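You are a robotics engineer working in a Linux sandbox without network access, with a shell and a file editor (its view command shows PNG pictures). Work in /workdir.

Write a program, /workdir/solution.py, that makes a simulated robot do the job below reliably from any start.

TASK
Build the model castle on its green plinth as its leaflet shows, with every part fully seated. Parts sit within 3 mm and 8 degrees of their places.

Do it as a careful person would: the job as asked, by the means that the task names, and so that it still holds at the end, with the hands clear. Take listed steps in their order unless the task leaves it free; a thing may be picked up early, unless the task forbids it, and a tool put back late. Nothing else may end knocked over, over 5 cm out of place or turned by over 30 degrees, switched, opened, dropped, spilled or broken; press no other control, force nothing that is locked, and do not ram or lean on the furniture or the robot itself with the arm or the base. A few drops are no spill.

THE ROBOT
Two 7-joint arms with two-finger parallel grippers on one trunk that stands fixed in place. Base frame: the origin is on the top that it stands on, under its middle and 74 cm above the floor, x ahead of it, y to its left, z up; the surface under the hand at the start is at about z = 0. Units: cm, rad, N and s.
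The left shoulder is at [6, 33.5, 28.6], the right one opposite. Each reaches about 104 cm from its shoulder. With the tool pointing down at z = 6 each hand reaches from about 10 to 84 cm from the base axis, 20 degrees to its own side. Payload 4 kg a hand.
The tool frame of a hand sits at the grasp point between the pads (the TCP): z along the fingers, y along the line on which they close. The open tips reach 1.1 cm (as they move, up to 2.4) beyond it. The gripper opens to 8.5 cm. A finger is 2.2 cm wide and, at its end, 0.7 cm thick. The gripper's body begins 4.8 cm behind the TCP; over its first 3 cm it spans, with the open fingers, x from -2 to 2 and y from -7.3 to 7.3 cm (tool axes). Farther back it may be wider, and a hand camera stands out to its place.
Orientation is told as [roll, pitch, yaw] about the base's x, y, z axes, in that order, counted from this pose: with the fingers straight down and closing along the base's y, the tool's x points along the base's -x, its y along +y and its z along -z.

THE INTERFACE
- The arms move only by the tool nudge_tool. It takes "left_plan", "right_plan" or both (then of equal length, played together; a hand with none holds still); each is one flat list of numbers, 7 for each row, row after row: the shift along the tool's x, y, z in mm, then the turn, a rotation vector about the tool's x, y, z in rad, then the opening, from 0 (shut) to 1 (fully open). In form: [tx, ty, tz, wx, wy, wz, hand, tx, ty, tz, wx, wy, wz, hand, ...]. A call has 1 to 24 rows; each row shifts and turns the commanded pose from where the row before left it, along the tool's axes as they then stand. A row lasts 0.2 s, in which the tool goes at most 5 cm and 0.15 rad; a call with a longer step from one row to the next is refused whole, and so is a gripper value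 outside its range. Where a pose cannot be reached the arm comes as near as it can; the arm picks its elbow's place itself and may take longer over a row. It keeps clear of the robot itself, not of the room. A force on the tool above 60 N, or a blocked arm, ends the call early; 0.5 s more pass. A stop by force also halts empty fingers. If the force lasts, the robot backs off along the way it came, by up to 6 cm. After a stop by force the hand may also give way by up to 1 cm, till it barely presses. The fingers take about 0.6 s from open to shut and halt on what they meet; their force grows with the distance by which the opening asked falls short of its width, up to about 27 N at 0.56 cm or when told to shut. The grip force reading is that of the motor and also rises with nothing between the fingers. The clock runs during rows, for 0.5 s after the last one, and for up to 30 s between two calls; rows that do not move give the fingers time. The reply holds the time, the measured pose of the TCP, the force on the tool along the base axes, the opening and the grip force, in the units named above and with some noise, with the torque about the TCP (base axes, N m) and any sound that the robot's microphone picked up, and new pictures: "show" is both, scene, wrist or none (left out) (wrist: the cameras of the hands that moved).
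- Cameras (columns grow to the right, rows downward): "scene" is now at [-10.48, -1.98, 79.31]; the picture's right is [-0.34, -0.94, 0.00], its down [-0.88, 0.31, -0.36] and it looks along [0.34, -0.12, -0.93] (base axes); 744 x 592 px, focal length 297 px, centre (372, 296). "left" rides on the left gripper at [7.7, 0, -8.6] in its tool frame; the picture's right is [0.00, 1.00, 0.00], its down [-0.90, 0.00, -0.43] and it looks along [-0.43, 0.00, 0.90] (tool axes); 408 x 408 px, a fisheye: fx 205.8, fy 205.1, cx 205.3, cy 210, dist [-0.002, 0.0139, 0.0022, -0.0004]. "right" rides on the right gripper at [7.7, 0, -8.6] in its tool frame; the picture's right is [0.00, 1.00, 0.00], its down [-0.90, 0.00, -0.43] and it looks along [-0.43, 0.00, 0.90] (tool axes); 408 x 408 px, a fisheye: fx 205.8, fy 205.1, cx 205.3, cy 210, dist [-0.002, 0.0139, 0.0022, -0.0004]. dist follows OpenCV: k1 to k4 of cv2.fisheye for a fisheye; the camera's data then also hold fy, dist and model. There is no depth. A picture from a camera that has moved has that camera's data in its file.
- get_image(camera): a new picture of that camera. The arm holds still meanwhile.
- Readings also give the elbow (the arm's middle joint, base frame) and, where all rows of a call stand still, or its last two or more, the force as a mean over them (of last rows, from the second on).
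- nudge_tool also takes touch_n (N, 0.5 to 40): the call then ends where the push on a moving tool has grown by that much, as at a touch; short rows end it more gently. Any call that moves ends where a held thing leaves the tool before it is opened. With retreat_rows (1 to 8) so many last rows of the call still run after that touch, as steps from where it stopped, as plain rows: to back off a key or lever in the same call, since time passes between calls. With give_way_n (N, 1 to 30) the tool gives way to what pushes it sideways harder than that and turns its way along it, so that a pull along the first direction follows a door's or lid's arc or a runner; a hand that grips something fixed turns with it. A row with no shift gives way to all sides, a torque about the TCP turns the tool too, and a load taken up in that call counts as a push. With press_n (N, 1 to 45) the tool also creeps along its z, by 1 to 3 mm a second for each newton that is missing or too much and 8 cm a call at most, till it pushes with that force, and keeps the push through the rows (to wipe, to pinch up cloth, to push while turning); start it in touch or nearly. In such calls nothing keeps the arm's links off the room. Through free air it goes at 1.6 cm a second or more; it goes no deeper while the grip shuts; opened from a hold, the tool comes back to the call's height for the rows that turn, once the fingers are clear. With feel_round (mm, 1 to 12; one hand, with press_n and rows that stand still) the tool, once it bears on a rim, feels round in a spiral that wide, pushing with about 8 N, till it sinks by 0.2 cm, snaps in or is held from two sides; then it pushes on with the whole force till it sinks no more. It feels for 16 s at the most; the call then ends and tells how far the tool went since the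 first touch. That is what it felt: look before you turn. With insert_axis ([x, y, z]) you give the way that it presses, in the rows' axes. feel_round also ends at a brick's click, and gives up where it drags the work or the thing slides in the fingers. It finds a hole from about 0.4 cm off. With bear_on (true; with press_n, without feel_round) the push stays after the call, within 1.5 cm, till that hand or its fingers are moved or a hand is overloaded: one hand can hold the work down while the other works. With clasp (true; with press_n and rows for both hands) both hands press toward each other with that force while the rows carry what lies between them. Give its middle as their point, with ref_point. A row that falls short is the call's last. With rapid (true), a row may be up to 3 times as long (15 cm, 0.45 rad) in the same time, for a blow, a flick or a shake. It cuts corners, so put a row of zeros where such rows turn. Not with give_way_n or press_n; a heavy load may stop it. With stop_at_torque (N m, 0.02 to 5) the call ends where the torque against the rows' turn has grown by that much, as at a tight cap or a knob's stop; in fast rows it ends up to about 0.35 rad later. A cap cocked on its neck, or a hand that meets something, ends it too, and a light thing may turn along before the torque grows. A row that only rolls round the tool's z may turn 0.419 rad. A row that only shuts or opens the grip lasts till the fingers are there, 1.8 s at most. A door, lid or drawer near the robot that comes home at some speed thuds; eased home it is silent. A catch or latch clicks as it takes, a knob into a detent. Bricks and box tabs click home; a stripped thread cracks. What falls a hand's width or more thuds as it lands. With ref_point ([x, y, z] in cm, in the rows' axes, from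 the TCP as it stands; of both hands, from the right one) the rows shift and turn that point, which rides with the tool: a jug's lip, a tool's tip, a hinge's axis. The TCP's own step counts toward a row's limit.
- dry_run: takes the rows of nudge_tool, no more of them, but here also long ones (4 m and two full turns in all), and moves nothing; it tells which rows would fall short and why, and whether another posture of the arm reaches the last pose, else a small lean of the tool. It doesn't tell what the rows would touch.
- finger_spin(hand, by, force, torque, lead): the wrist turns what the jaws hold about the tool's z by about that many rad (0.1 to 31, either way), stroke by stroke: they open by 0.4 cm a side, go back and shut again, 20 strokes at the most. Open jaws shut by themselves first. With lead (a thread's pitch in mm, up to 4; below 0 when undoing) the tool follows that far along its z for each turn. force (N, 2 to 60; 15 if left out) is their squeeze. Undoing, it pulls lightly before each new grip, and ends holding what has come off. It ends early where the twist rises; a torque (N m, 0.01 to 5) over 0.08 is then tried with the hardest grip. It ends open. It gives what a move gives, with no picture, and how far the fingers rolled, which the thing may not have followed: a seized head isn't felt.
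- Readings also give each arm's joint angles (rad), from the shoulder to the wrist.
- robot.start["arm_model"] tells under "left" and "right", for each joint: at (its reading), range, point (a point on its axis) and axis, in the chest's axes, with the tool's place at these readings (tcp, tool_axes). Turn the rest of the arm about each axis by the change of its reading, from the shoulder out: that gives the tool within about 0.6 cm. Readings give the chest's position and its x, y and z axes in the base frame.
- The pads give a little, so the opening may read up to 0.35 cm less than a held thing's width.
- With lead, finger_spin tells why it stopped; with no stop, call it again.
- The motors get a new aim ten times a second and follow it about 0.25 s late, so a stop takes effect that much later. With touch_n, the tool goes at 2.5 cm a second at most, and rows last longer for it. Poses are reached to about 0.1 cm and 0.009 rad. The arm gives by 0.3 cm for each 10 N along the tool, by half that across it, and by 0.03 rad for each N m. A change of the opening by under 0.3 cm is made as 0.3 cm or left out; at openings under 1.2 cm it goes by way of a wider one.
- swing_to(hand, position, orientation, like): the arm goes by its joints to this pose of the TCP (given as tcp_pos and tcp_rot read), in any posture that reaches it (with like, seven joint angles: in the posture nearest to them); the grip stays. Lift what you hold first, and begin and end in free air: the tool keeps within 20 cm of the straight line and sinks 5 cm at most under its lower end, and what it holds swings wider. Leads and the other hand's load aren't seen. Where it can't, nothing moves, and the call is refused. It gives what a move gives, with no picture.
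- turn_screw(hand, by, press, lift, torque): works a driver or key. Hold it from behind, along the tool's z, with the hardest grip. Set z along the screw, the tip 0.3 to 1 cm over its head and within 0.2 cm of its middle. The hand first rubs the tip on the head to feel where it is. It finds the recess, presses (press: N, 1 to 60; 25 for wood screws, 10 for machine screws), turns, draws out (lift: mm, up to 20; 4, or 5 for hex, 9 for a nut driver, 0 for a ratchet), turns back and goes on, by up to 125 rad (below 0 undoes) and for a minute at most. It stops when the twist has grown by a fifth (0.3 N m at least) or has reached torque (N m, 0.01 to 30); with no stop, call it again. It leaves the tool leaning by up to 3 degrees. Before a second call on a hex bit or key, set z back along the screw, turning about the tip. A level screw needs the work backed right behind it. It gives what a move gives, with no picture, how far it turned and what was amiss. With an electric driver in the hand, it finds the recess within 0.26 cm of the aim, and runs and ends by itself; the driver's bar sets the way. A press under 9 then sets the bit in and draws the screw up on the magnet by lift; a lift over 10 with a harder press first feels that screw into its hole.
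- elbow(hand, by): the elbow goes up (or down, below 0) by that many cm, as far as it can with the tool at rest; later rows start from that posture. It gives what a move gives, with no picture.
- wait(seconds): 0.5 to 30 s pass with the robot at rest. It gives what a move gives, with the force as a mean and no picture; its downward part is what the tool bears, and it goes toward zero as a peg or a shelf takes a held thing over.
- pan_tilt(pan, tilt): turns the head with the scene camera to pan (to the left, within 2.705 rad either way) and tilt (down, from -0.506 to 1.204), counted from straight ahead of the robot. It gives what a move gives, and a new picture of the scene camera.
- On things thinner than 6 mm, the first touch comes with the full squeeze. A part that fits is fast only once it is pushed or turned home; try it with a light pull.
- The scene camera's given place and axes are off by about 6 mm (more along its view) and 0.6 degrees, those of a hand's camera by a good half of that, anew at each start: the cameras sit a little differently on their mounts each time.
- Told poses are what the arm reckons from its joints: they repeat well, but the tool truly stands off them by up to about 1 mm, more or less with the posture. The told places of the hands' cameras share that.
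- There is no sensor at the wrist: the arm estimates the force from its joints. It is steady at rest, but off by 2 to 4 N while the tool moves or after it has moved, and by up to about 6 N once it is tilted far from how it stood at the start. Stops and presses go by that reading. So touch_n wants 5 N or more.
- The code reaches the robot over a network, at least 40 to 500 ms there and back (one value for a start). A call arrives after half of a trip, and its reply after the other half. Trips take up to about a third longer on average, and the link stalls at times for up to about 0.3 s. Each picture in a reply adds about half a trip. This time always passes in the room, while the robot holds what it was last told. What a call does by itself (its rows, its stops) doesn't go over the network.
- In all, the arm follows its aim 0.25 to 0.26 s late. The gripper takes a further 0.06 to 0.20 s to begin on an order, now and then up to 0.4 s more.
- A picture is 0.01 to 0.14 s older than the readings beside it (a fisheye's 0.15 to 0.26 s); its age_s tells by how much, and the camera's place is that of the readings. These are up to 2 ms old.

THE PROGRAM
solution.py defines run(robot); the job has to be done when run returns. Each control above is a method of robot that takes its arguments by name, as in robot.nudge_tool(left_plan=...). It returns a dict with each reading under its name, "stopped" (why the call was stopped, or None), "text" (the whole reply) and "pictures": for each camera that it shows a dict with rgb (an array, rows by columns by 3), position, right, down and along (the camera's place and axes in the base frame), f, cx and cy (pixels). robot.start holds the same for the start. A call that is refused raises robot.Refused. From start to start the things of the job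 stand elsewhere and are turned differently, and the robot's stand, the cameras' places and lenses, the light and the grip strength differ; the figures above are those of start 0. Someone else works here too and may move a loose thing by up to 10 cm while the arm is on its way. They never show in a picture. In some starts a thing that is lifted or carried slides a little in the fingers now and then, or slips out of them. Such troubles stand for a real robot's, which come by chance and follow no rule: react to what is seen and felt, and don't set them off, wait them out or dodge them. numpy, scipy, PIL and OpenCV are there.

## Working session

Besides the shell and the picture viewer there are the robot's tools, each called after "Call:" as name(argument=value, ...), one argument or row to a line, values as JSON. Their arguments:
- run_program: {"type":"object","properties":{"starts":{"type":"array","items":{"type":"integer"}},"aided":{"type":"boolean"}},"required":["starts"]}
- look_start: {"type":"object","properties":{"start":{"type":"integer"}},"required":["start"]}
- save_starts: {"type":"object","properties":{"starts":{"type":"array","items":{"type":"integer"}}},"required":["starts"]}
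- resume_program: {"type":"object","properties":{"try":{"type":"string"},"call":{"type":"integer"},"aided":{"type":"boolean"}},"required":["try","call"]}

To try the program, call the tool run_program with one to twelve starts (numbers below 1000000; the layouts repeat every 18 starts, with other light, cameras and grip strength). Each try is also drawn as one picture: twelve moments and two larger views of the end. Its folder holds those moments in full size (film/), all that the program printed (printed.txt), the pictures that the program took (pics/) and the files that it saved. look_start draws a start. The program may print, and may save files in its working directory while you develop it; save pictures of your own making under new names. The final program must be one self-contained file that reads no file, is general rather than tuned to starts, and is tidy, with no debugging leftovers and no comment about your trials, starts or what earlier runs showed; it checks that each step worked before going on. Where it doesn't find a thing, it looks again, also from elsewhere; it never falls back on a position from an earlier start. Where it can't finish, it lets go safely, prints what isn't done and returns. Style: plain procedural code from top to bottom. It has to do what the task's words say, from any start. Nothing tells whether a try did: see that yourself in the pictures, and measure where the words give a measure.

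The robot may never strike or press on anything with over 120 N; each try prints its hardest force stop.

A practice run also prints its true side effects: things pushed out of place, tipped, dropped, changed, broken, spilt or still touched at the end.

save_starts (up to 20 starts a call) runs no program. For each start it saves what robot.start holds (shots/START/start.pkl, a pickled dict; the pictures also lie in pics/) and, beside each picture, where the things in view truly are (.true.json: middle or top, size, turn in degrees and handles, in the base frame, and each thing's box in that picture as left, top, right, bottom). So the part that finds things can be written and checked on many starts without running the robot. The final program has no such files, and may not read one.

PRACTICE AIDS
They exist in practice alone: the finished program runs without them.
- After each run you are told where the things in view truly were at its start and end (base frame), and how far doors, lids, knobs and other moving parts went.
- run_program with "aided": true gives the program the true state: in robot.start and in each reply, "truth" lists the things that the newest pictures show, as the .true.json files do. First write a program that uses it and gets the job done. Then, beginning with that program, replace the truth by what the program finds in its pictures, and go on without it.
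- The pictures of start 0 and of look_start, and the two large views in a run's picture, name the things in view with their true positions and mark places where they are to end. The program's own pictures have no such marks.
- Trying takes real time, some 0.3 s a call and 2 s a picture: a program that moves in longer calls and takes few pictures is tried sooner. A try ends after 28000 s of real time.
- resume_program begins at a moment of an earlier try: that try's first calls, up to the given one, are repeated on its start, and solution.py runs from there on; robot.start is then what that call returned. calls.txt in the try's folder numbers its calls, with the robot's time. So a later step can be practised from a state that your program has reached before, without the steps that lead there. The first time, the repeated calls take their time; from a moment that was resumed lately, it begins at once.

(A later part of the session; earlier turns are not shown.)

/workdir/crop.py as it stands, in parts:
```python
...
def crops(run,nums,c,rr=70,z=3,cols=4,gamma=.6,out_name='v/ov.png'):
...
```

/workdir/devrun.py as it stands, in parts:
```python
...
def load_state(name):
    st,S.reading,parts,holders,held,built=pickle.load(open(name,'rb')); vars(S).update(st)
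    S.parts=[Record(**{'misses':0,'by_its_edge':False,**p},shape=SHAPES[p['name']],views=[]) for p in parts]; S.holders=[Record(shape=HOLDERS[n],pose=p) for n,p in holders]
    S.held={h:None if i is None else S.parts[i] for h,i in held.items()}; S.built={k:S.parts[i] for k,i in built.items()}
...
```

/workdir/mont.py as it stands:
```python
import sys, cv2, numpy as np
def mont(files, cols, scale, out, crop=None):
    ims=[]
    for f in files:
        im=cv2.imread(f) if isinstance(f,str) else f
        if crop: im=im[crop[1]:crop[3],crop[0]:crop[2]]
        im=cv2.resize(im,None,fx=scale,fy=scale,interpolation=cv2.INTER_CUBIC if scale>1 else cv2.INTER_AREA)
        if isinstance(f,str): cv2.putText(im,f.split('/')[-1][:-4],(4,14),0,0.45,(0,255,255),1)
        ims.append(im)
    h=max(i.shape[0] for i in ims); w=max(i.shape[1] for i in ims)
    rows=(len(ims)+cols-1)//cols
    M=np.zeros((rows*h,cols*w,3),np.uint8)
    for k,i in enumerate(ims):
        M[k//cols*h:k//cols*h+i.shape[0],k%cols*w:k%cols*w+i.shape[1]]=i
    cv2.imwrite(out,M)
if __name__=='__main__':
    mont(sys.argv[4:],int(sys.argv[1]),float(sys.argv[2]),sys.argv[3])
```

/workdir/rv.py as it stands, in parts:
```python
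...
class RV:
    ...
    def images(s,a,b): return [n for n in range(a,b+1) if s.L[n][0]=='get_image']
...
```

```bash
cd /workdir; for s in 43 52 45 49; do echo == $s; grep -h "TRIAL\|INJECT drop" runs/037_start$s/dbg.txt | cut -c1-130; done
```

```text
== 43
  26  165 | INJECT drop [-3.58 -6.46 8.14]
  90  300 | TRIAL {'step': 0, 'drop': 0.65} 79 T[0.07 -0.07 0.02] yaw+0 tilt 0/0
 105  327 | INJECT drop [-1.45 -7.25 7.94]
 166  453 | TRIAL {'step': 1, 'drop': 0.36} 75 T[-0.04 0.09 0.00] yaw+0 tilt 0/0
 185  498 | INJECT drop [9.34 -15.33 7.61]
 231  579 | TRIAL {'step': 2, 'drop': 0.42} 64 T[0.01 -0.04 -0.01] yaw-0 tilt 0/0
 247  610 | INJECT drop [10.88 -31.27 12.79]
 403  936 | TRIAL {'step': 3, 'drop': 0.54} 171 T[0.03 0.00 -0.00] yaw-1 tilt 0/0
 419  965 | INJECT drop [9.15 23.02 10.20]
 477 1091 | TRIAL {'step': 4, 'drop': 0.14} 73 T[-0.04 0.01 -0.02] yaw+0 tilt 0/0
 494 1119 | INJECT drop [-0.60 -10.89 16.36]
 577 1340 | TRIAL {'step': 5, 'drop': 0.46} 99 T[0.13 0.00 -0.07] yaw+0 tilt 0/0
 713 1607 | TRIAL {'step': 6, 'drop': 0.28} 135 T[-0.01 -0.03 -0.06] yaw+0 tilt 0/0
 728 1645 | INJECT drop [-11.00 4.72 6.00]
 792 1789 | TRIAL {'step': 7, 'drop': 0.67} 78 T[-0.05 -0.02 -0.01] yaw+0 tilt 0/0
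 809 1827 | INJECT drop [1.38 14.28 10.28]
 940 2142 | TRIAL {'step': 8, 'drop': 0.14} 147 T[-0.02 -0.05 -0.04] yaw+0 tilt 0/0
 964 2225 | INJECT drop [10.27 -26.15 23.98]
1035 2447 | TRIAL {'step': 9, 'drop': 0.54} 94 T[0.01 -0.02 -0.03] yaw+0 tilt 0/0
1052 2492 | INJECT drop [13.63 -19.76 17.86]
1312 3168 | TRIAL {'step': 10, 'drop': 0.67} 276 T[-0.16 0.13 -0.05] yaw+0 tilt 0/0
1329 3213 | INJECT drop [0.89 31.15 10.11]
1383 3343 | TRIAL {'step': 11, 'drop': 0.25} 70 T[-0.08 -0.05 -0.04] yaw+0 tilt 0/0
1400 3387 | INJECT drop [-2.10 1.78 17.89]
1745 4830 | TRIAL {'step': 12, 'drop': 0.68} 362 NOT BUILT
2048 6057 | TRIAL {'step': 13, 'drop': 0.67} 297 NOT BUILT
== 52
  25  167 | INJECT drop [-1.67 -15.15 8.12]
  81  295 | TRIAL {'step': 0, 'drop': 0.56} 72 T[-0.06 0.04 -0.01] yaw+0 tilt 0/0
 101  340 | INJECT drop [-17.32 -14.47 5.36]
 181  504 | TRIAL {'step': 1, 'drop': 0.1} 99 T[-0.02 0.07 -0.02] yaw-0 tilt 0/0
 196  529 | INJECT drop [13.85 -0.85 7.59]
 309  747 | TRIAL {'step': 2, 'drop': 0.43} 127 T[0.06 0.04 -0.03] yaw-0 tilt 0/0
 329  786 | INJECT drop [11.69 -21.19 10.12]
 380  871 | TRIAL {'step': 3, 'drop': 0.38} 70 T[-0.04 0.07 -0.03] yaw-0 tilt 0/0
 399  906 | INJECT drop [10.65 17.49 9.63]
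 454 1006 | TRIAL {'step': 4, 'drop': 0.23} 73 T[0.06 0.05 -0.04] yaw-0 tilt 0/0
 471 1040 | INJECT drop [0.48 -14.91 14.69]
 530 1161 | TRIAL {'step': 5, 'drop': 0.31} 75 T[-0.02 -0.06 -0.09] yaw-0 tilt 0/0
 548 1204 | INJECT drop [-6.02 15.97 12.70]
 603 1313 | TRIAL {'step': 6, 'drop': 0.62} 72 T[-0.06 -0.02 -0.09] yaw-0 tilt 0/0
 620 1355 | INJECT drop [0.93 16.35 6.40]
 677 1468 | TRIAL {'step': 7, 'drop': 0.31} 73 T[-0.01 0.06 -0.05] yaw+0 tilt 0/0
 700 1519 | INJECT drop [-11.23 14.29 6.41]
 756 1647 | TRIAL {'step': 8, 'drop': 0.2} 78 T[-0.04 0.07 -0.05] yaw+0 tilt 0/0
 771 1675 | INJECT drop [-4.57 19.28 7.06]
 841 1826 | TRIAL {'step': 9, 'drop': 0.55} 84 T[-0.05 0.05 -0.05] yaw+0 tilt 0/0
 859 1862 | INJECT drop [4.78 24.71 7.07]
 915 1974 | TRIAL {'step': 10, 'drop': 0.39} 73 T[0.09 0.17 -0.03] yaw+0 tilt 0/0
 931 2004 | INJECT drop [4.78 19.17 6.09]
 985 2128 | TRIAL {'step': 11, 'drop': 0.62} 69 T[-0.03 0.07 -0.03] yaw+0 tilt 0/0
1001 2157 | INJECT drop [17.10 21.50 5.75]
1055 2280 | TRIAL {'step': 12, 'drop': 0.25} 69 T[0.10 -0.03 -0.03] yaw+0 tilt 0/0
1073 2324 | INJECT drop [3.58 -28.54 6.08]
1181 2616 | TRIAL {'step': 13, 'drop': 0.31} 125 T[-0.03 0.06 -0.09] yaw+0 tilt 0/0
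1200 2672 | INJECT drop [4.16 -10.11 9.00]
1566 3924 | TRIAL {'step': 14, 'drop': 0.62} 385 NOT BUILT
== 45
  41  198 | TRIAL {'step': 3} 30 T[-0.01 0.07 0.01] yaw+0 tilt 0/0
  69  258 | TRIAL {'step': 13} 27 T[-0.01 -0.05 -0.02] yaw-0 tilt 0/0
 134  419 | TRIAL {'step': 14, 'twist': 0.2} 64 T[0.03 0.08 -0.06] yaw-2 tilt 0/4
 185  524 | TRIAL {'step': 14, 'twist': -0.14} 50 T[-0.18 0.12 -0.08] yaw-1 tilt 0/2
 201  550 | INJECT drop [0.09 -22.12 18.12]
 479 1456 | TRIAL {'step': 14, 'drop': 0.1, 'via': [22, 0], 'ends': 1} 293 T[0.08 0.09 -0.07] yaw+1 tilt 0/3
 532 1563 | TRIAL {'step': 14, 'twist': 0.12} 52 T[-0.08 0.18 -0.08] yaw+1 tilt 0/4
 547 1591 | INJECT drop [4.94 19.96 18.20]
 718 2046 | TRIAL {'step': 14, 'drop': 0.1, 'via': [-20, 5], 'ends': 1} 185 T[0.10 0.22 -0.03] yaw+0 tilt 0/2
== 49
  52  233 | TRIAL {'step': 3} 44 T[-0.02 0.08 0.01] yaw-0 tilt 0/0
  89  312 | TRIAL {'step': 13} 36 T[-0.06 0.03 -0.09] yaw+0 tilt 0/0
 106  352 | INJECT drop [7.10 -20.45 12.27]
 242  665 | TRIAL {'step': 14, 'drop': 0.5, 'ends': 1} 152 T[-0.08 0.14 -0.13] yaw-1 tilt 0/4
 293  756 | TRIAL {'step': 14, 'twist': -0.2} 50 T[-0.00 0.07 -0.13] yaw+2 tilt 0/3
 356  868 | TRIAL {'step': 14, 'twist': 0.14} 62 T[0.07 0.23 -0.13] yaw+1 tilt 0/4
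 372  892 | INJECT drop [7.99 -17.06 18.09]
 697 2543 | TRIAL {'step': 14, 'drop': 0.1, 'via': [17, 8], 'ends': 1} 341 NOT BUILT
```

```bash
cd /workdir && awk '$1>=1200' runs/037_start52/dbg.txt | grep -v "| seat\|plinth" | cut -c1-170 | head -50
```

```text
1200 2672 | INJECT drop [4.16 -10.11 9.00]
1202 2676 | TROUBLE the flag has slipped out of the right hand
1202 2676 | elbow right [0.02 0.46 -0.93 1.90 0.43 0.99 0.43]
1205 2680 | elbow right [-0.62 0.70 -0.91 2.19 -0.46 0.61 1.76]
1216 2703 | elbow right [0.38 0.58 0.69 2.04 -0.90 1.28 2.97]
1223 2713 | search 1 ((flag 0.88 [34.15 -12.29 1.25] T[-0.05 0.11 -0.15] yaw+0 tilt 98/98))
1228 2732 | elbow right [0.91 0.46 1.11 2.23 -0.97 1.07 -2.26]
1231 2736 | recheck flag 0.88 0.93 0.60 [-0.00 -0.04 0.17] T[-0.05 0.11 -0.15] yaw+0 tilt 98/98
1231 2738 | inspected flag 3 0.93 0.60 [-0.009 -0.003 0.043] T[-0.06 0.11 -0.11] yaw+1 tilt 97/98
1231 2751 | DRAG right [35.10 -12.43 3.46] 0.80 [2.24 -5.57 0.00]
1232 2759 | elbow right [0.62 1.05 0.43 1.03 -0.42 1.81 -2.81]
1236 2781 | dragged [2.13 -5.19 -0.02] (-3.70 5.70 7.90) None
1246 2807 | elbow right [0.75 0.53 -1.08 2.02 1.05 1.24 2.29]
1254 2825 | elbow right [0.79 0.63 0.62 1.57 -0.41 1.40 -1.59]
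1259 2833 | search 1 ((flag 0.92 [34.08 -12.39 1.42] T[-0.12 0.01 0.02] yaw+1 tilt 99/98))
1265 2859 | elbow right [1.42 0.36 1.42 2.37 -0.96 0.81 -2.42]
1268 2864 | recheck flag 0.92 0.96 0.64 [-0.03 0.06 0.02] T[-0.12 0.01 0.02] yaw+1 tilt 99/98
1268 2866 | inspected flag 3 0.92 0.60 [-0.020 0.043 -0.041] T[-0.14 0.05 -0.02] yaw+1 tilt 98/98
1268 2886 | DRAG right [35.04 -12.49 3.54] 0.80 [2.24 -5.56 0.00]
1272 2918 | dragged [2.22 -5.27 -0.00] (0.20 5.00 6.30) None
1282 2941 | elbow right [0.69 0.58 -1.18 2.02 1.08 1.29 2.27]
1292 2961 | elbow right [1.00 0.90 0.50 1.19 -0.16 1.66 -2.08]
1295 2965 | search 1 ((flag 0.91 [34.06 -12.38 1.38] T[-0.14 0.02 -0.02] yaw+1 tilt 98/98))
1295 2969 | elbow right [1.42 0.77 0.53 1.54 0.09 1.33 -2.58]
1302 2989 | elbow right [1.48 0.45 1.55 2.37 -1.02 0.91 -2.34]
1306 2999 | recheck flag 0.91 0.97 0.64 [0.03 0.04 0.06] T[-0.14 0.02 -0.02] yaw+1 tilt 98/98
1306 3000 | inspected flag 3 0.93 0.60 [0.003 0.027 -0.007] T[-0.14 0.04 -0.03] yaw+1 tilt 97/98
1306 3016 | DRAG right [35.03 -12.51 3.55] 0.80 [2.23 -5.57 0.00]
1307 3026 | elbow right [-0.03 1.00 -0.53 1.24 0.04 1.55 2.74]
1312 3048 | dragged [2.03 -5.37 0.01] (-2.50 4.20 5.50) None
1322 3067 | elbow right [0.94 0.59 -1.05 2.09 1.15 1.34 2.55]
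1332 3085 | elbow right [1.03 0.91 0.49 1.19 -0.13 1.65 -2.11]
1335 3089 | search 1 ((flag 0.92 [34.06 -12.34 1.32] T[-0.14 0.06 -0.08] yaw+1 tilt 97/98))
1335 3092 | elbow right [1.45 0.75 0.51 1.58 0.13 1.30 -2.64]
1339 3103 | elbow right [0.45 0.88 -0.75 1.40 0.62 1.58 1.80]
1343 3114 | elbow right [1.30 0.32 1.30 2.36 -0.94 0.80 -2.43]
1346 3118 | recheck flag 0.92 0.92 0.61 [-0.023 0.016 0.043] T[-0.14 0.06 -0.08] yaw+1 tilt 97/98
1346 3119 | inspected flag 3 0.94 0.61 [-0.029 0.009 0.007] T[-0.17 0.07 -0.07] yaw+1 tilt 97/98
1346 3131 | DRAG right [35.00 -12.48 3.51] 0.80 [3.64 -4.77 0.00]
1347 3139 | elbow right [0.57 1.03 0.70 1.24 -0.69 1.79 -2.95]
1350 3145 | swing right [0.35 0.16 -0.23 1.84 0.04 1.14 -0.04] [0.55 0.15 0.00 1.85 0.00 1.14 0.00]
1354 3165 | dragged [3.55 -4.47 0.01] (-3.00 4.60 6.90) None
1357 3169 | elbow right [-0.45 0.65 -0.73 2.06 -0.48 0.79 1.71]
1369 3195 | elbow right [0.75 0.52 1.06 2.02 -0.82 1.27 -2.37]
1372 3198 | elbow right [0.43 0.88 0.58 1.31 -0.58 1.69 -2.90]
1379 3215 | search 1 ((flag 0.89 [34.05 -12.35 1.39] T[-0.15 0.05 -0.01] yaw-0 tilt 96/98))
1381 3222 | elbow right [0.57 1.09 -0.40 0.95 0.34 1.84 2.72]
1388 3234 | recheck flag 0.89 0.95 0.66 [-0.011 -0.022 0.035] T[-0.15 0.05 -0.01] yaw-0 tilt 96/98
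1388 3236 | inspected flag 3 0.93 0.63 [-0.012 -0.018 -0.010] T[-0.17 0.03 -0.02] yaw+0 tilt 98/98
1388 3243 | DRAG right [35.03 -12.54 3.53] 0.80 [2.43 -3.17 0.00]
```

```bash
cd /workdir && awk '$1>=372' runs/037_start49/dbg.txt | grep -v "| seat\|| plinth" | cut -c1-190 | head -40; echo; grep -h "pennant\|INJECT tw" runs/037_start4[59]/dbg.txt runs/037_start325/dbg.txt | cut -c1-90
```

```text
 372  892 | INJECT drop [7.99 -17.06 18.09]
 374  893 | TROUBLE the flag has slipped out of the left hand
 380  905 | elbow right [0.79 1.06 -0.58 0.60 0.26 1.88 -1.63]
 398  931 | recheck portcullis 0.58 0.51 0.30 [-0.02 0.03 -0.24] T[0.01 0.03 -0.05] yaw+0 tilt 1/0
 398  931 | recheck tower foot 0.66 0.62 0.42 [0.009 0.038 -0.036] T[-0.00 0.02 0.05] yaw+0 tilt 1/0
 398  933 | search 1 ((flag 0.94 [36.99 -4.90 0.95] T[-0.01 -0.00 -0.15] yaw-1 tilt 91/90))
 405  947 | recheck short wall 0.62 0.63 0.46 [-0.01 -0.11 -0.11] T[-0.03 0.03 -0.03] yaw-0 tilt 0/0
 405  948 | recheck long wall 0.67 0.75 0.53 [0.013 0.026 -0.010] T[0.03 0.02 -0.04] yaw-0 tilt 0/0
 405  948 | recheck portcullis 0.58 0.68 0.44 [-0.09 0.07 -0.22] T[0.01 0.03 -0.05] yaw+0 tilt 1/0
 405  948 | recheck flag 0.94 0.92 0.62 [0.005 0.040 0.024] T[-0.01 -0.00 -0.15] yaw-1 tilt 91/90
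 405  949 | inspected flag 3 0.94 0.62 [-0.02 0.00 0.09] T[-0.03 0.00 -0.05] yaw-1 tilt 90/90
 405 1032 | DRAG right [37.05 -6.61 3.55] 0.00 [0.66 -1.89 0.00]
 406 1050 | elbow right [1.67 0.79 0.45 1.67 0.33 1.08 -2.57]
 411 1073 | dragged [0.58 -1.41 -0.28] (-2.60 4.40 7.00) None
 412 1075 | elbow right [0.20 0.65 -0.66 1.96 0.59 0.72 1.93]
 415 1078 | elbow right [-0.01 0.83 -0.81 1.57 -0.13 0.98 2.66]
 428 1102 | elbow right [0.75 0.64 1.01 1.98 -1.01 1.36 -2.86]
 435 1112 | recheck short wall 0.62 0.58 0.42 [0.06 -0.05 -0.09] T[-0.03 0.03 -0.03] yaw-0 tilt 0/0
 435 1112 | recheck long wall 0.67 0.55 0.42 [0.09 -0.07 -0.36] T[0.03 0.02 -0.04] yaw-0 tilt 0/0
 435 1112 | recheck portcullis 0.58 0.56 0.34 [-0.10 0.10 0.08] T[0.01 0.03 -0.05] yaw+0 tilt 1/0
 435 1114 | search 1 ((flag 0.80 [37.09 -4.89 0.88] T[0.09 0.01 -0.22] yaw-0 tilt 91/90))
 445 1145 | recheck short wall 0.62 0.68 0.52 [0.034 0.029 0.039] T[-0.03 0.03 -0.03] yaw-0 tilt 0/0
 445 1145 | recheck long wall 0.67 0.76 0.54 [-0.08 0.10 0.42] T[0.12 -0.05 -0.40] yaw-0 tilt 1/0
 445 1145 | recheck portcullis 0.58 0.67 0.48 [-0.01 0.01 -0.06] T[0.01 0.03 -0.05] yaw+0 tilt 1/0
 445 1145 | recheck flag 0.80 1.00 0.70 [-0.04 0.02 0.20] T[0.09 0.01 -0.22] yaw-0 tilt 91/90
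 445 1146 | inspected flag 3 0.88 0.57 [-0.07 0.01 0.17] T[0.03 0.01 -0.05] yaw-0 tilt 90/90
 445 1213 | DRAG right [37.11 -6.60 3.55] 0.00 [0.67 -1.88 0.00]
 447 1238 | swing right [0.13 0.18 -0.49 1.83 0.10 1.15 -0.11] [0.55 0.15 0.00 1.85 0.00 1.14 0.00]
 451 1260 | dragged [0.71 -1.81 -0.23] (-0.90 2.40 5.20) None
 452 1262 | elbow right [0.23 0.64 -0.61 1.97 0.56 0.70 2.48]
 457 1273 | elbow right [1.00 0.74 0.78 1.52 -0.99 1.50 -2.53]
 461 1282 | elbow right [0.51 1.15 -0.58 0.64 0.03 1.85 1.14]
 470 1299 | elbow right [0.64 0.59 1.03 2.25 -1.15 1.29 2.72]
 475 1305 | elbow right [0.94 0.65 0.54 1.45 -0.34 1.38 1.20]
 478 1309 | recheck long wall 0.67 0.73 0.51 [0.09 -0.05 -0.10] T[0.04 0.05 0.02] yaw-0 tilt 0/0
 478 1309 | recheck portcullis 0.58 0.62 0.39 [-0.02 0.02 -0.16] T[0.01 0.03 -0.05] yaw+0 tilt 1/0
 478 1310 | search 1 ((flag 0.96 [37.36 -4.94 0.90] T[0.06 0.06 -0.20] yaw-1 tilt 90/90))
 484 1323 | recheck short wall 0.62 0.61 0.45 [0.044 -0.044 -0.057] T[-0.03 0.03 -0.03] yaw-0 tilt 0/0
 484 1323 | recheck portcullis 0.58 0.66 0.41 [-0.08 -0.03 -0.10] T[0.01 0.03 -0.05] yaw+0 tilt 1/0
 484 1323 | recheck flag 0.96 0.93 0.62 [-0.03 0.01 0.12] T[0.06 0.06 -0.20] yaw-1 tilt 90/90

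  84  291 | INJECT twist
 102  364 | pennant 6.25 T[-0.10 0.15 -0.00] yaw-5 tilt 0/4
 109  377 | pennant 6.44 T[-0.00 0.15 -0.00] yaw-4 tilt 0/4
 116  389 | pennant 6.56 T[-0.00 0.15 -0.00] yaw-3 tilt 0/4
 123  401 | pennant 3.89 T[-0.00 0.15 -0.00] yaw-2 tilt 0/4
 149  445 | INJECT twist
 167  496 | pennant -7.70 T[0.11 0.11 -0.04] yaw+8 tilt 0/4
 174  507 | pennant -0.41 T[-0.09 0.11 -0.04] yaw-1 tilt 0/2
 467 1437 | pennant -1.34 T[0.07 0.14 -0.11] yaw+1 tilt 0/3
 495 1485 | INJECT twist
 514 1534 | pennant 4.03 T[-0.05 0.09 -0.04] yaw-2 tilt 0/4
 521 1546 | pennant 2.74 T[-0.05 0.19 -0.04] yaw+1 tilt 0/4
 696 2010 | pennant -2.36 T[0.09 0.24 -0.08] yaw+0 tilt 0/2
 210  622 | pennant 5.09 T[-0.11 0.06 -0.11] yaw-6 tilt 0/4
 217  632 | pennant 7.74 T[-0.21 0.06 -0.11] yaw-8 tilt 0/4
 224  642 | pennant 4.88 T[-0.11 0.16 -0.11] yaw-4 tilt 0/4
 231  652 | pennant 1.58 T[-0.01 0.16 -0.11] yaw-1 tilt 0/4
 259  698 | INJECT twist
 275  729 | pennant -10.61 T[0.19 0.07 -0.12] yaw+11 tilt 0/3
 282  738 | pennant -0.62 T[-0.01 0.07 -0.12] yaw+2 tilt 0/3
 313  794 | INJECT twist
 328  823 | pennant 7.99 T[-0.11 0.13 -0.12] yaw-6 tilt 0/4
 335  834 | pennant -0.25 T[0.09 0.23 -0.12] yaw+1 tilt 0/4
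 591 1315 | pennant -2.64 T[0.14 0.10 -0.05] yaw+4 tilt 0/4
```

```bash
cd /workdir && ls runs/037_start52/state*.pkl | tail -4; cat crop.py | head -30; cat t19.py | head -20; cat rv.py | head -30
```

```text
runs/037_start52/state702.pkl
runs/037_start52/state773.pkl
runs/037_start52/state861.pkl
runs/037_start52/state933.pkl
import cv2,numpy as np,glob,json
from mont import mont
def crops(run,nums,c,rr=70,z=3,cols=4,gamma=.6,out_name='v/ov.png'):
    out=[]
    for n in nums:
        f=[f for f in glob.glob('runs/%s/pics/%03d_*.json'%(run,n)) if 'true' not in f][0]; j=json.load(open(f))
        p=np.array(j['position']); R=np.array([j['right'],j['down'],j['along']])
        q=R@(np.array(c)-p); r=np.hypot(*q[:2]); th=np.arctan2(r,q[2]); u=np.array([j['cx'],j['cy']])+j['f']*(th if 'dist' in j else np.tan(th))*q[:2]/r
        im=cv2.imread(f.replace('.json','.png')); o=np.round(u-rr)
        im=cv2.warpAffine(im,np.array([[z,0,-o[0]*z],[0,z,-o[1]*z]],float),(int(2*rr*z),int(2*rr*z)),flags=cv2.INTER_CUBIC)
        im=np.uint8(255*(im/255)**gamma); cv2.putText(im,'%d %s'%(n,np.round(p-c).astype(int)),(4,16),0,.55,(0,255,255),2); out.append(im)
    mont(out,cols,1,out_name)
from rv import *
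np.set_printoptions(precision=2,suppress=True,linewidth=200)
D.dbg=lambda *a,**k:None
prepare()
def why(hand,goal,then=(),margin=1.5,sag=SAG):
    points=obstacles(hand); tree=cKDTree(points); now=posture_at(hand,joints_of(hand)); now.pose=S.command[hand]; out=[]
    for path in routes(hand,now.pose,goal):
        P=follow(hand,now.joints,[*path,*then])
        out.append('f' if not P else 'l' if not links_clear(P,tree,now) else 'p' if not path_clear(hand,[now.pose,*path],points,margin,sag) else 's' if swivel(P[-1])>.6 else 'OK')
    return ''.join(out)
if __name__=='__main__':
    load_state('runs/027_start45/state102.pkl')
    for h in HANDS: print(h,tool(h)[:3,3],tool(h)[:3,1],joints_of(h),swivel(posture_at(h,joints_of(h))),S.held[h] and S.held[h].name)
    hand='right' if S.held['right'] else 'left'; o=OTHER[hand]
    def lf(hand,eye,target):
        aim = turn(*swing(-UP, unit(target - eye))); goals = [aim @ pointing_down((0, 0, 0), roll) @ turn(y=CLEAR_VIEW) for roll in np.arange(12) * np.pi / 6]
        goals = [shift(*eye - apply(goal, S.camera_place[hand])) @ goal for goal in goals]
        points, boxes = obstacles(hand), hand_boxes(opening(hand)); tree = cKDTree(points); out=''
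        for g in goals:
            out+='b' if min(box_gap(boxes, g, points), ground_gap(boxes, g)) <= 2.9 else 'r' if not reach(hand,g) else 'l' if not reach(hand,g,tree) else '['+why(hand,g)[:12]+']'
"""rebuild views of a run: RV('018_start36').view(n)"""
from devrun import *
import devrun as D, json, glob, dev
from PIL import Image
from ov import draw, load_ov
from mont import mont
class RV:
    def __init__(s,run):
        s.d=glob.glob('/workdir/runs/%s*'%run)[0]; s.L=dev.read(s.d); s.run=run; s.R=[]; last={}
        for name,kw,r in s.L: last={**last,**r}; s.R.append(last)
        st=s.L[0][2]
        S.arm_model={h:{k:np.array(v) for k,v in st['arm_model'][h].items()} for h in HANDS}; S.chest=np.array(st['chest position']); S.robot_points=robot_points()
        s.log=[l for l in open(s.d+'/dbg.txt').read().split('\n') if l[:4].strip().isdigit()]
        fs=sorted((f for f in glob.glob(s.d+'/pics/*.png') if not f.split('/')[-1].startswith('000_')),key=lambda f:int(f.split('/')[-1].split('_')[0]))
        ns=[n for n,(name,kw,r) in enumerate(s.L) if name in('get_image','pan_tilt')]; assert len(ns)==len(fs),(len(ns),len(fs)); s.files=dict(zip(ns,fs))
    def ov(s,n): return load_ov(s.run,n)
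    def images(s,a,b): return [n for n in range(a,b+1) if s.L[n][0]=='get_image']
    def view(s,n):
        cam=s.L[n][1]['camera']; f=s.files[n][:-4]
        p=json.load(open(f+'.json')); p['rgb']=np.array(Image.open(f+'.png').convert('RGB')); S.reading=s.R[n]
        v=make_view(p,cam); v.blockers=[(FIXED_BOXES,np.eye(4))]+[b for h in HANDS for b in arm_blockers(h,h==cam)]
        v.truth=s.R[n]['truth']; v.n=n; return v
    def find(s,word): return [(int(l[:4]),l) for l in s.log if word in l]
```

```bash
cd /workdir && cat > t51.py <<'E'
from t19 import *
from crop import crops
import glob
R=RV('037_start52'); ns=R.images(1224,1236); print(ns)
crops('037_start52',[int(R.files[n].split('/')[-1].split('_')[0]) for n in ns][:4],(34.1,-12.4,1.4),rr=50,z=3.5,cols=4)
fs=sorted(glob.glob('runs/037_start52/state1*.pkl')); print(fs)
load_state([f for f in fs if int(f.split('state')[1][:-4])>1300][0])
fl=next(p for p in S.parts if p.name=='flag'); print(None if fl.pose is None else inv(S.plinth)@fl.pose, S.dead_ends and len(S.dead_ends))
E
python3 t51.py
```

```text
[1225, 1228, 1231]
['runs/037_start52/state1003.pkl', 'runs/037_start52/state103.pkl', 'runs/037_start52/state1075.pkl', 'runs/037_start52/state1112.pkl', 'runs/037_start52/state1202.pkl', 'runs/037_start52/state1550.pkl', 'runs/037_start52/state198.pkl']
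[[ 0.63  0.51  0.59 11.68]
 [ 0.55  0.25 -0.8   5.07]
 [-0.56  0.82 -0.12 -0.26]
 [ 0.    0.    0.    1.  ]] []
```

View /workdir/v/ov.png

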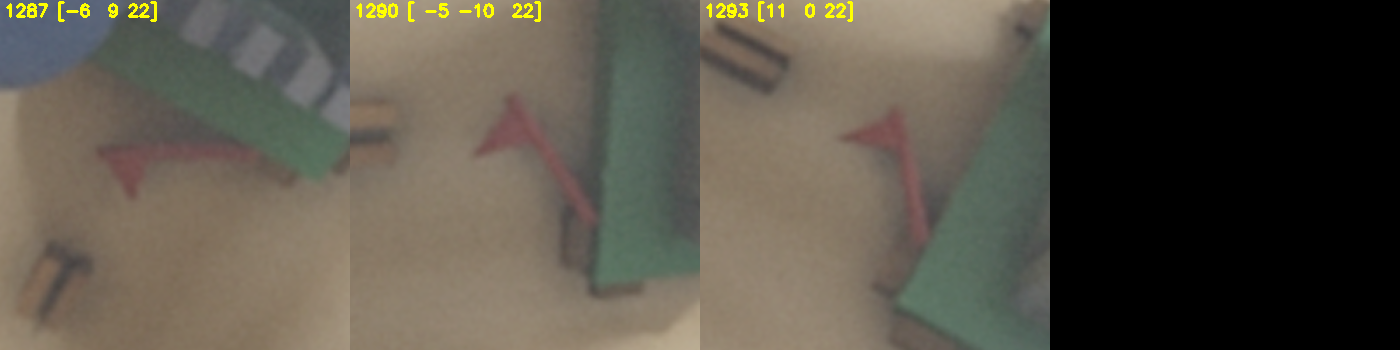

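```bash
cd /workdir && awk '$1>=1400' runs/037_start43/dbg.txt | grep -v "| seat\|| plinth\|| elbow\|recheck\|| swing\|| hold\|| base" | cut -c1-170 | head -36; echo; awk '$1>=201 && $1<480' runs/037_start45/dbg.txt | grep  "pick\|closed\|ground\|TROUBLE\|DRAG\|dragged\|action\|search" | cut -c1-150 | head -40
```

```text
1400 3387 | INJECT drop [-2.10 1.78 17.89]
1402 3391 | TROUBLE the roof has slipped out of the left hand
1422 3431 | UNSEATED 0
1422 3431 | STEP 0 short wall
1439 3472 | search 1 ((roof 0.57 [27.88 17.58 3.47] T[-0.02 0.08 -0.03] yaw+0 tilt 125/125))
1449 3551 | inspected short wall 3 0.70 0.55 [-0.05 -0.09 0.15] T[-0.09 0.00 0.08] yaw+0 tilt 12/13
1449 3574 | pick left set down 1.20 0.49 0.35 0.26 0.35
1454 3599 | before grip 0.65 0.32 [0.15 0.05 -0.00] T[0.06 0.06 0.08] yaw-0 tilt 12/13 <ov177>
1457 3603 | closed 0.02 False 1.20 1.20 (1.30 -0.90 -0.20)
1458 3605 | action set down
1469 3652 | inspected short wall 3 0.70 0.50 [-0.09 0.12 0.00] T[0.01 0.00 0.00] yaw+0 tilt 0/0
1469 3673 | pick left set down 1.20 0.21 0.60 0.00 0.00
1474 3693 | before grip 0.61 0.30 [-0.027 -0.001 -0.000] T[-0.02 0.00 -0.00] yaw+0 tilt 0/0 <ov178>
1477 3697 | closed 0.10 False 1.20 1.20 (0.30 1.50 -0.20)
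1478 3700 | action set down
1489 3744 | inspected short wall 3 0.67 0.47 [-0.10 0.08 0.00] T[-0.02 0.07 0.00] yaw+0 tilt 0/0
1489 3760 | pick left set down 1.20 0.21 0.60 0.00 0.00
1493 3774 | before grip 0.62 0.31 [-0.15 -0.01 -0.00] T[-0.17 0.06 -0.00] yaw+0 tilt 0/0 <ov179>
1496 3778 | closed 0.03 False 1.20 1.20 (-0.10 -0.50 0.50)
1497 3781 | action set down
1507 3825 | inspected short wall 3 0.67 0.47 [-0.025 -0.019 0.000] T[-0.14 -0.06 0.00] yaw+1 tilt 0/0
1507 3839 | pick left set down 1.20 0.21 0.60 0.00 0.00
1510 3850 | before grip 0.62 0.31 [0.16 0.06 0.00] T[0.02 0.00 0.00] yaw+1 tilt 0/0 <ov180>
1513 3854 | closed 0.05 False 1.20 1.20 (-0.60 -0.30 -0.10)
1514 3856 | action set down
1526 3906 | inspected short wall 3 0.66 0.45 [-0.03 0.08 0.00] T[-0.04 0.06 0.00] yaw+1 tilt 0/0
1526 3919 | pick left set down 1.20 0.21 0.60 0.00 0.00
1532 3941 | before grip 0.62 0.31 [-0.006 -0.020 0.000] T[-0.05 0.04 0.00] yaw+1 tilt 0/0 <ov181>
1535 3945 | closed 0.02 False 1.20 1.20 (0.30 0.20 -0.80)
1536 3948 | action set down
1548 3991 | inspected short wall 3 0.71 0.51 [-0.04 0.06 0.00] T[-0.04 0.03 0.00] yaw-0 tilt 0/0
1548 4005 | pick left set down 1.20 0.21 0.60 0.00 0.00
1552 4024 | before grip 0.60 0.30 [-0.008 -0.042 0.001] T[-0.05 -0.01 0.00] yaw+0 tilt 0/0 <ov182>
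1555 4029 | closed 0.06 False 1.20 1.20 (-0.10 0.50 0.40)
1556 4032 | action set down
1569 4085 | inspected short wall 3 0.73 0.53 [0.03 0.06 0.00] T[0.01 0.03 0.00] yaw+1 tilt 0/0

 203  552 | TROUBLE the flag has slipped out of the right hand
 225  599 | search 1 ((flag 0.86 [26.52 -18.20 1.08] T[0.02 0.10 -0.02] yaw-0 tilt 90/90))
 233  671 | DRAG left [27.01 -19.86 3.55] 0.00 [0.13 -2.00 0.00]
 240  715 | dragged [0.31 -1.75 -0.28] (-1.20 6.80 6.60) None
 267  771 | search 1 ((flag 0.94 [26.49 -18.04 1.07] T[-0.01 -0.04 -0.03] yaw-1 tilt 90/90))
 273  836 | DRAG left [26.99 -19.66 3.55] 0.00 [-1.90 -0.63 0.00]
 279  884 | dragged [-1.23 -0.53 0.01] (5.90 3.10 6.90) None
 302  934 | search 1 ((flag 0.95 [21.34 -12.67 1.07] T[-0.06 0.13 -0.03] yaw-1 tilt 90/90))
 311 1029 | DRAG left [22.33 -14.07 3.55] 0.00 [-1.99 -0.16 0.00]
 315 1065 | dragged [-1.83 -0.29 -0.23] (2.10 0.10 4.70) None
 342 1125 | search 1 ((flag 0.97 [21.26 -12.75 1.07] T[-0.04 0.05 -0.03] yaw-1 tilt 90/90))
 354 1164 | pick left lay aside 5.30 2.20 0.15 1.57 0.26
 361 1183 | ground [0.06 0.02 0.03] (-0.30 2.00 -0.70) True
 363 1187 | closed 0.04 False 0.00 5.30 (1.30 -2.40 6.40)
 365 1191 | TROUBLE the left hand did not get hold of the flag
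 392 1246 | search 1 ((flag 1.00 [20.54 -11.88 1.00] T[-0.06 0.02 -0.10] yaw-1 tilt 89/90))
 403 1279 | pick left lay aside 5.30 2.20 0.15 1.57 0.00
 410 1294 | ground [-0.01 0.01 0.07] (-1.20 1.50 -1.70) True
 412 1298 | closed 0.01 False 5.28 5.30 (-1.50 -1.20 0.60)
 413 1300 | action aside
 431 1360 | pick right hand over 0.50 1.01 0.15 1.57 0.00
 437 1372 | ground [-0.10 0.04 0.04] (-0.90 0.80 0.30) True
 439 1376 | closed 0.16 False 0.48 0.50 (-0.90 0.90 0.00)
 440 1378 | action hand over
 451 1403 | closed 0.06 False 0.48 0.50 (1.00 -1.60 -3.00)
 454 1409 | action place
```

```bash
cd /workdir && ls && wc -l src/* && cat scen.json | head -c 600
```

```text
__pycache__
build.py
cache
cam.py
cand.py
carry.py
carrysim.py
crop.py
dev.py
devinit.py
devrun.py
devsol.py
drops.py
e2.py
e3.py
e4.py
e5.py
e6.py
ed.py
exp1.py
fake.py
findtest.py
fitplinth.py
ft1.txt
ft2.txt
inspstat.py
kin.py
lint.py
meas.py
mont.py
mot.py
o1
o2
ov.py
pics
pl.py
plantest.py
pt_a.txt
pt_b.txt
ratestat.py
refpose.py
rp.py
runs
rv.py
scen.json
seatstat.py
seatstat2.py
seatstat3.py
seatstat4.py
shots
slides.py
slips.py
slips2.py
sol_026.py
sol_035.py
solution.py
src
src_bak10
src_bak11
src_bak6
src_bak7
src_bak8
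src_bak9
start0
summ.py
survey_exp.py
sv.py
t1.py
t10.py
t11.py
t12.py
t13.py
t14.py
t15.py
t16.py
t17.py
t18.py
t19.py
t2.py
t20.py
t21.py
t22.py
t23.py
t24.py
t25.py
t26.py
t27.py
t3.py
t30.py
t31.py
t32.py
t33.py
t34.py
t35.py
t36.py
t37.py
t38.py
t39.py
t4.py
t40.py
t41.py
t42.py
t43.py
t44.py
t45.py
t46.py
t47.py
t48.py
t49.py
t5.py
t50.py
t51.py
t6.py
t7.py
t8.py
t8b.py
t8c.py
t8d.py
t8e.py
t9.py
tr.py
v
    86 src/00_head.py
   187 src/10_shapes.py
   214 src/20_edges.py
   378 src/30_finding.py
   454 src/40_arm.py
   110 src/50_looking.py
   301 src/60_planning.py
   608 src/70_handling.py
   174 src/90_main.py
  2512 total
{"40": {"steps": [0, 1, 2, 3, 4, 5, 6, 7, 8, 9, 10, 11, 12, 13, 14], "trials": [{"step": 0, "drop": 0.62}, {"step": 1, "drop": 0.63}, {"step": 2, "drop": 0.43}, {"step": 3, "drop": 0.29}, {"step": 4, "drop": 0.14}, {"step": 5, "drop": 0.35}, {"step": 6, "drop": 0.37}, {"step": 7, "drop": 0.13}, {"step": 8, "drop": 0.13}, {"step": 9, "drop": 0.75}, {"step": 10, "drop": 0.52}, {"step": 11, "drop": 0.25}, {"step": 12, "drop": 0.38}, {"step": 13, "drop": 0.73}, {"step": 14, "drop": 0.68}]}, "43": {"steps": [0, 1, 2, 3, 4, 5, 6, 7, 8, 9, 10, 11, 12, 13, 14], "trials": [{"step": 0, "drop": 0.65}, {"
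```

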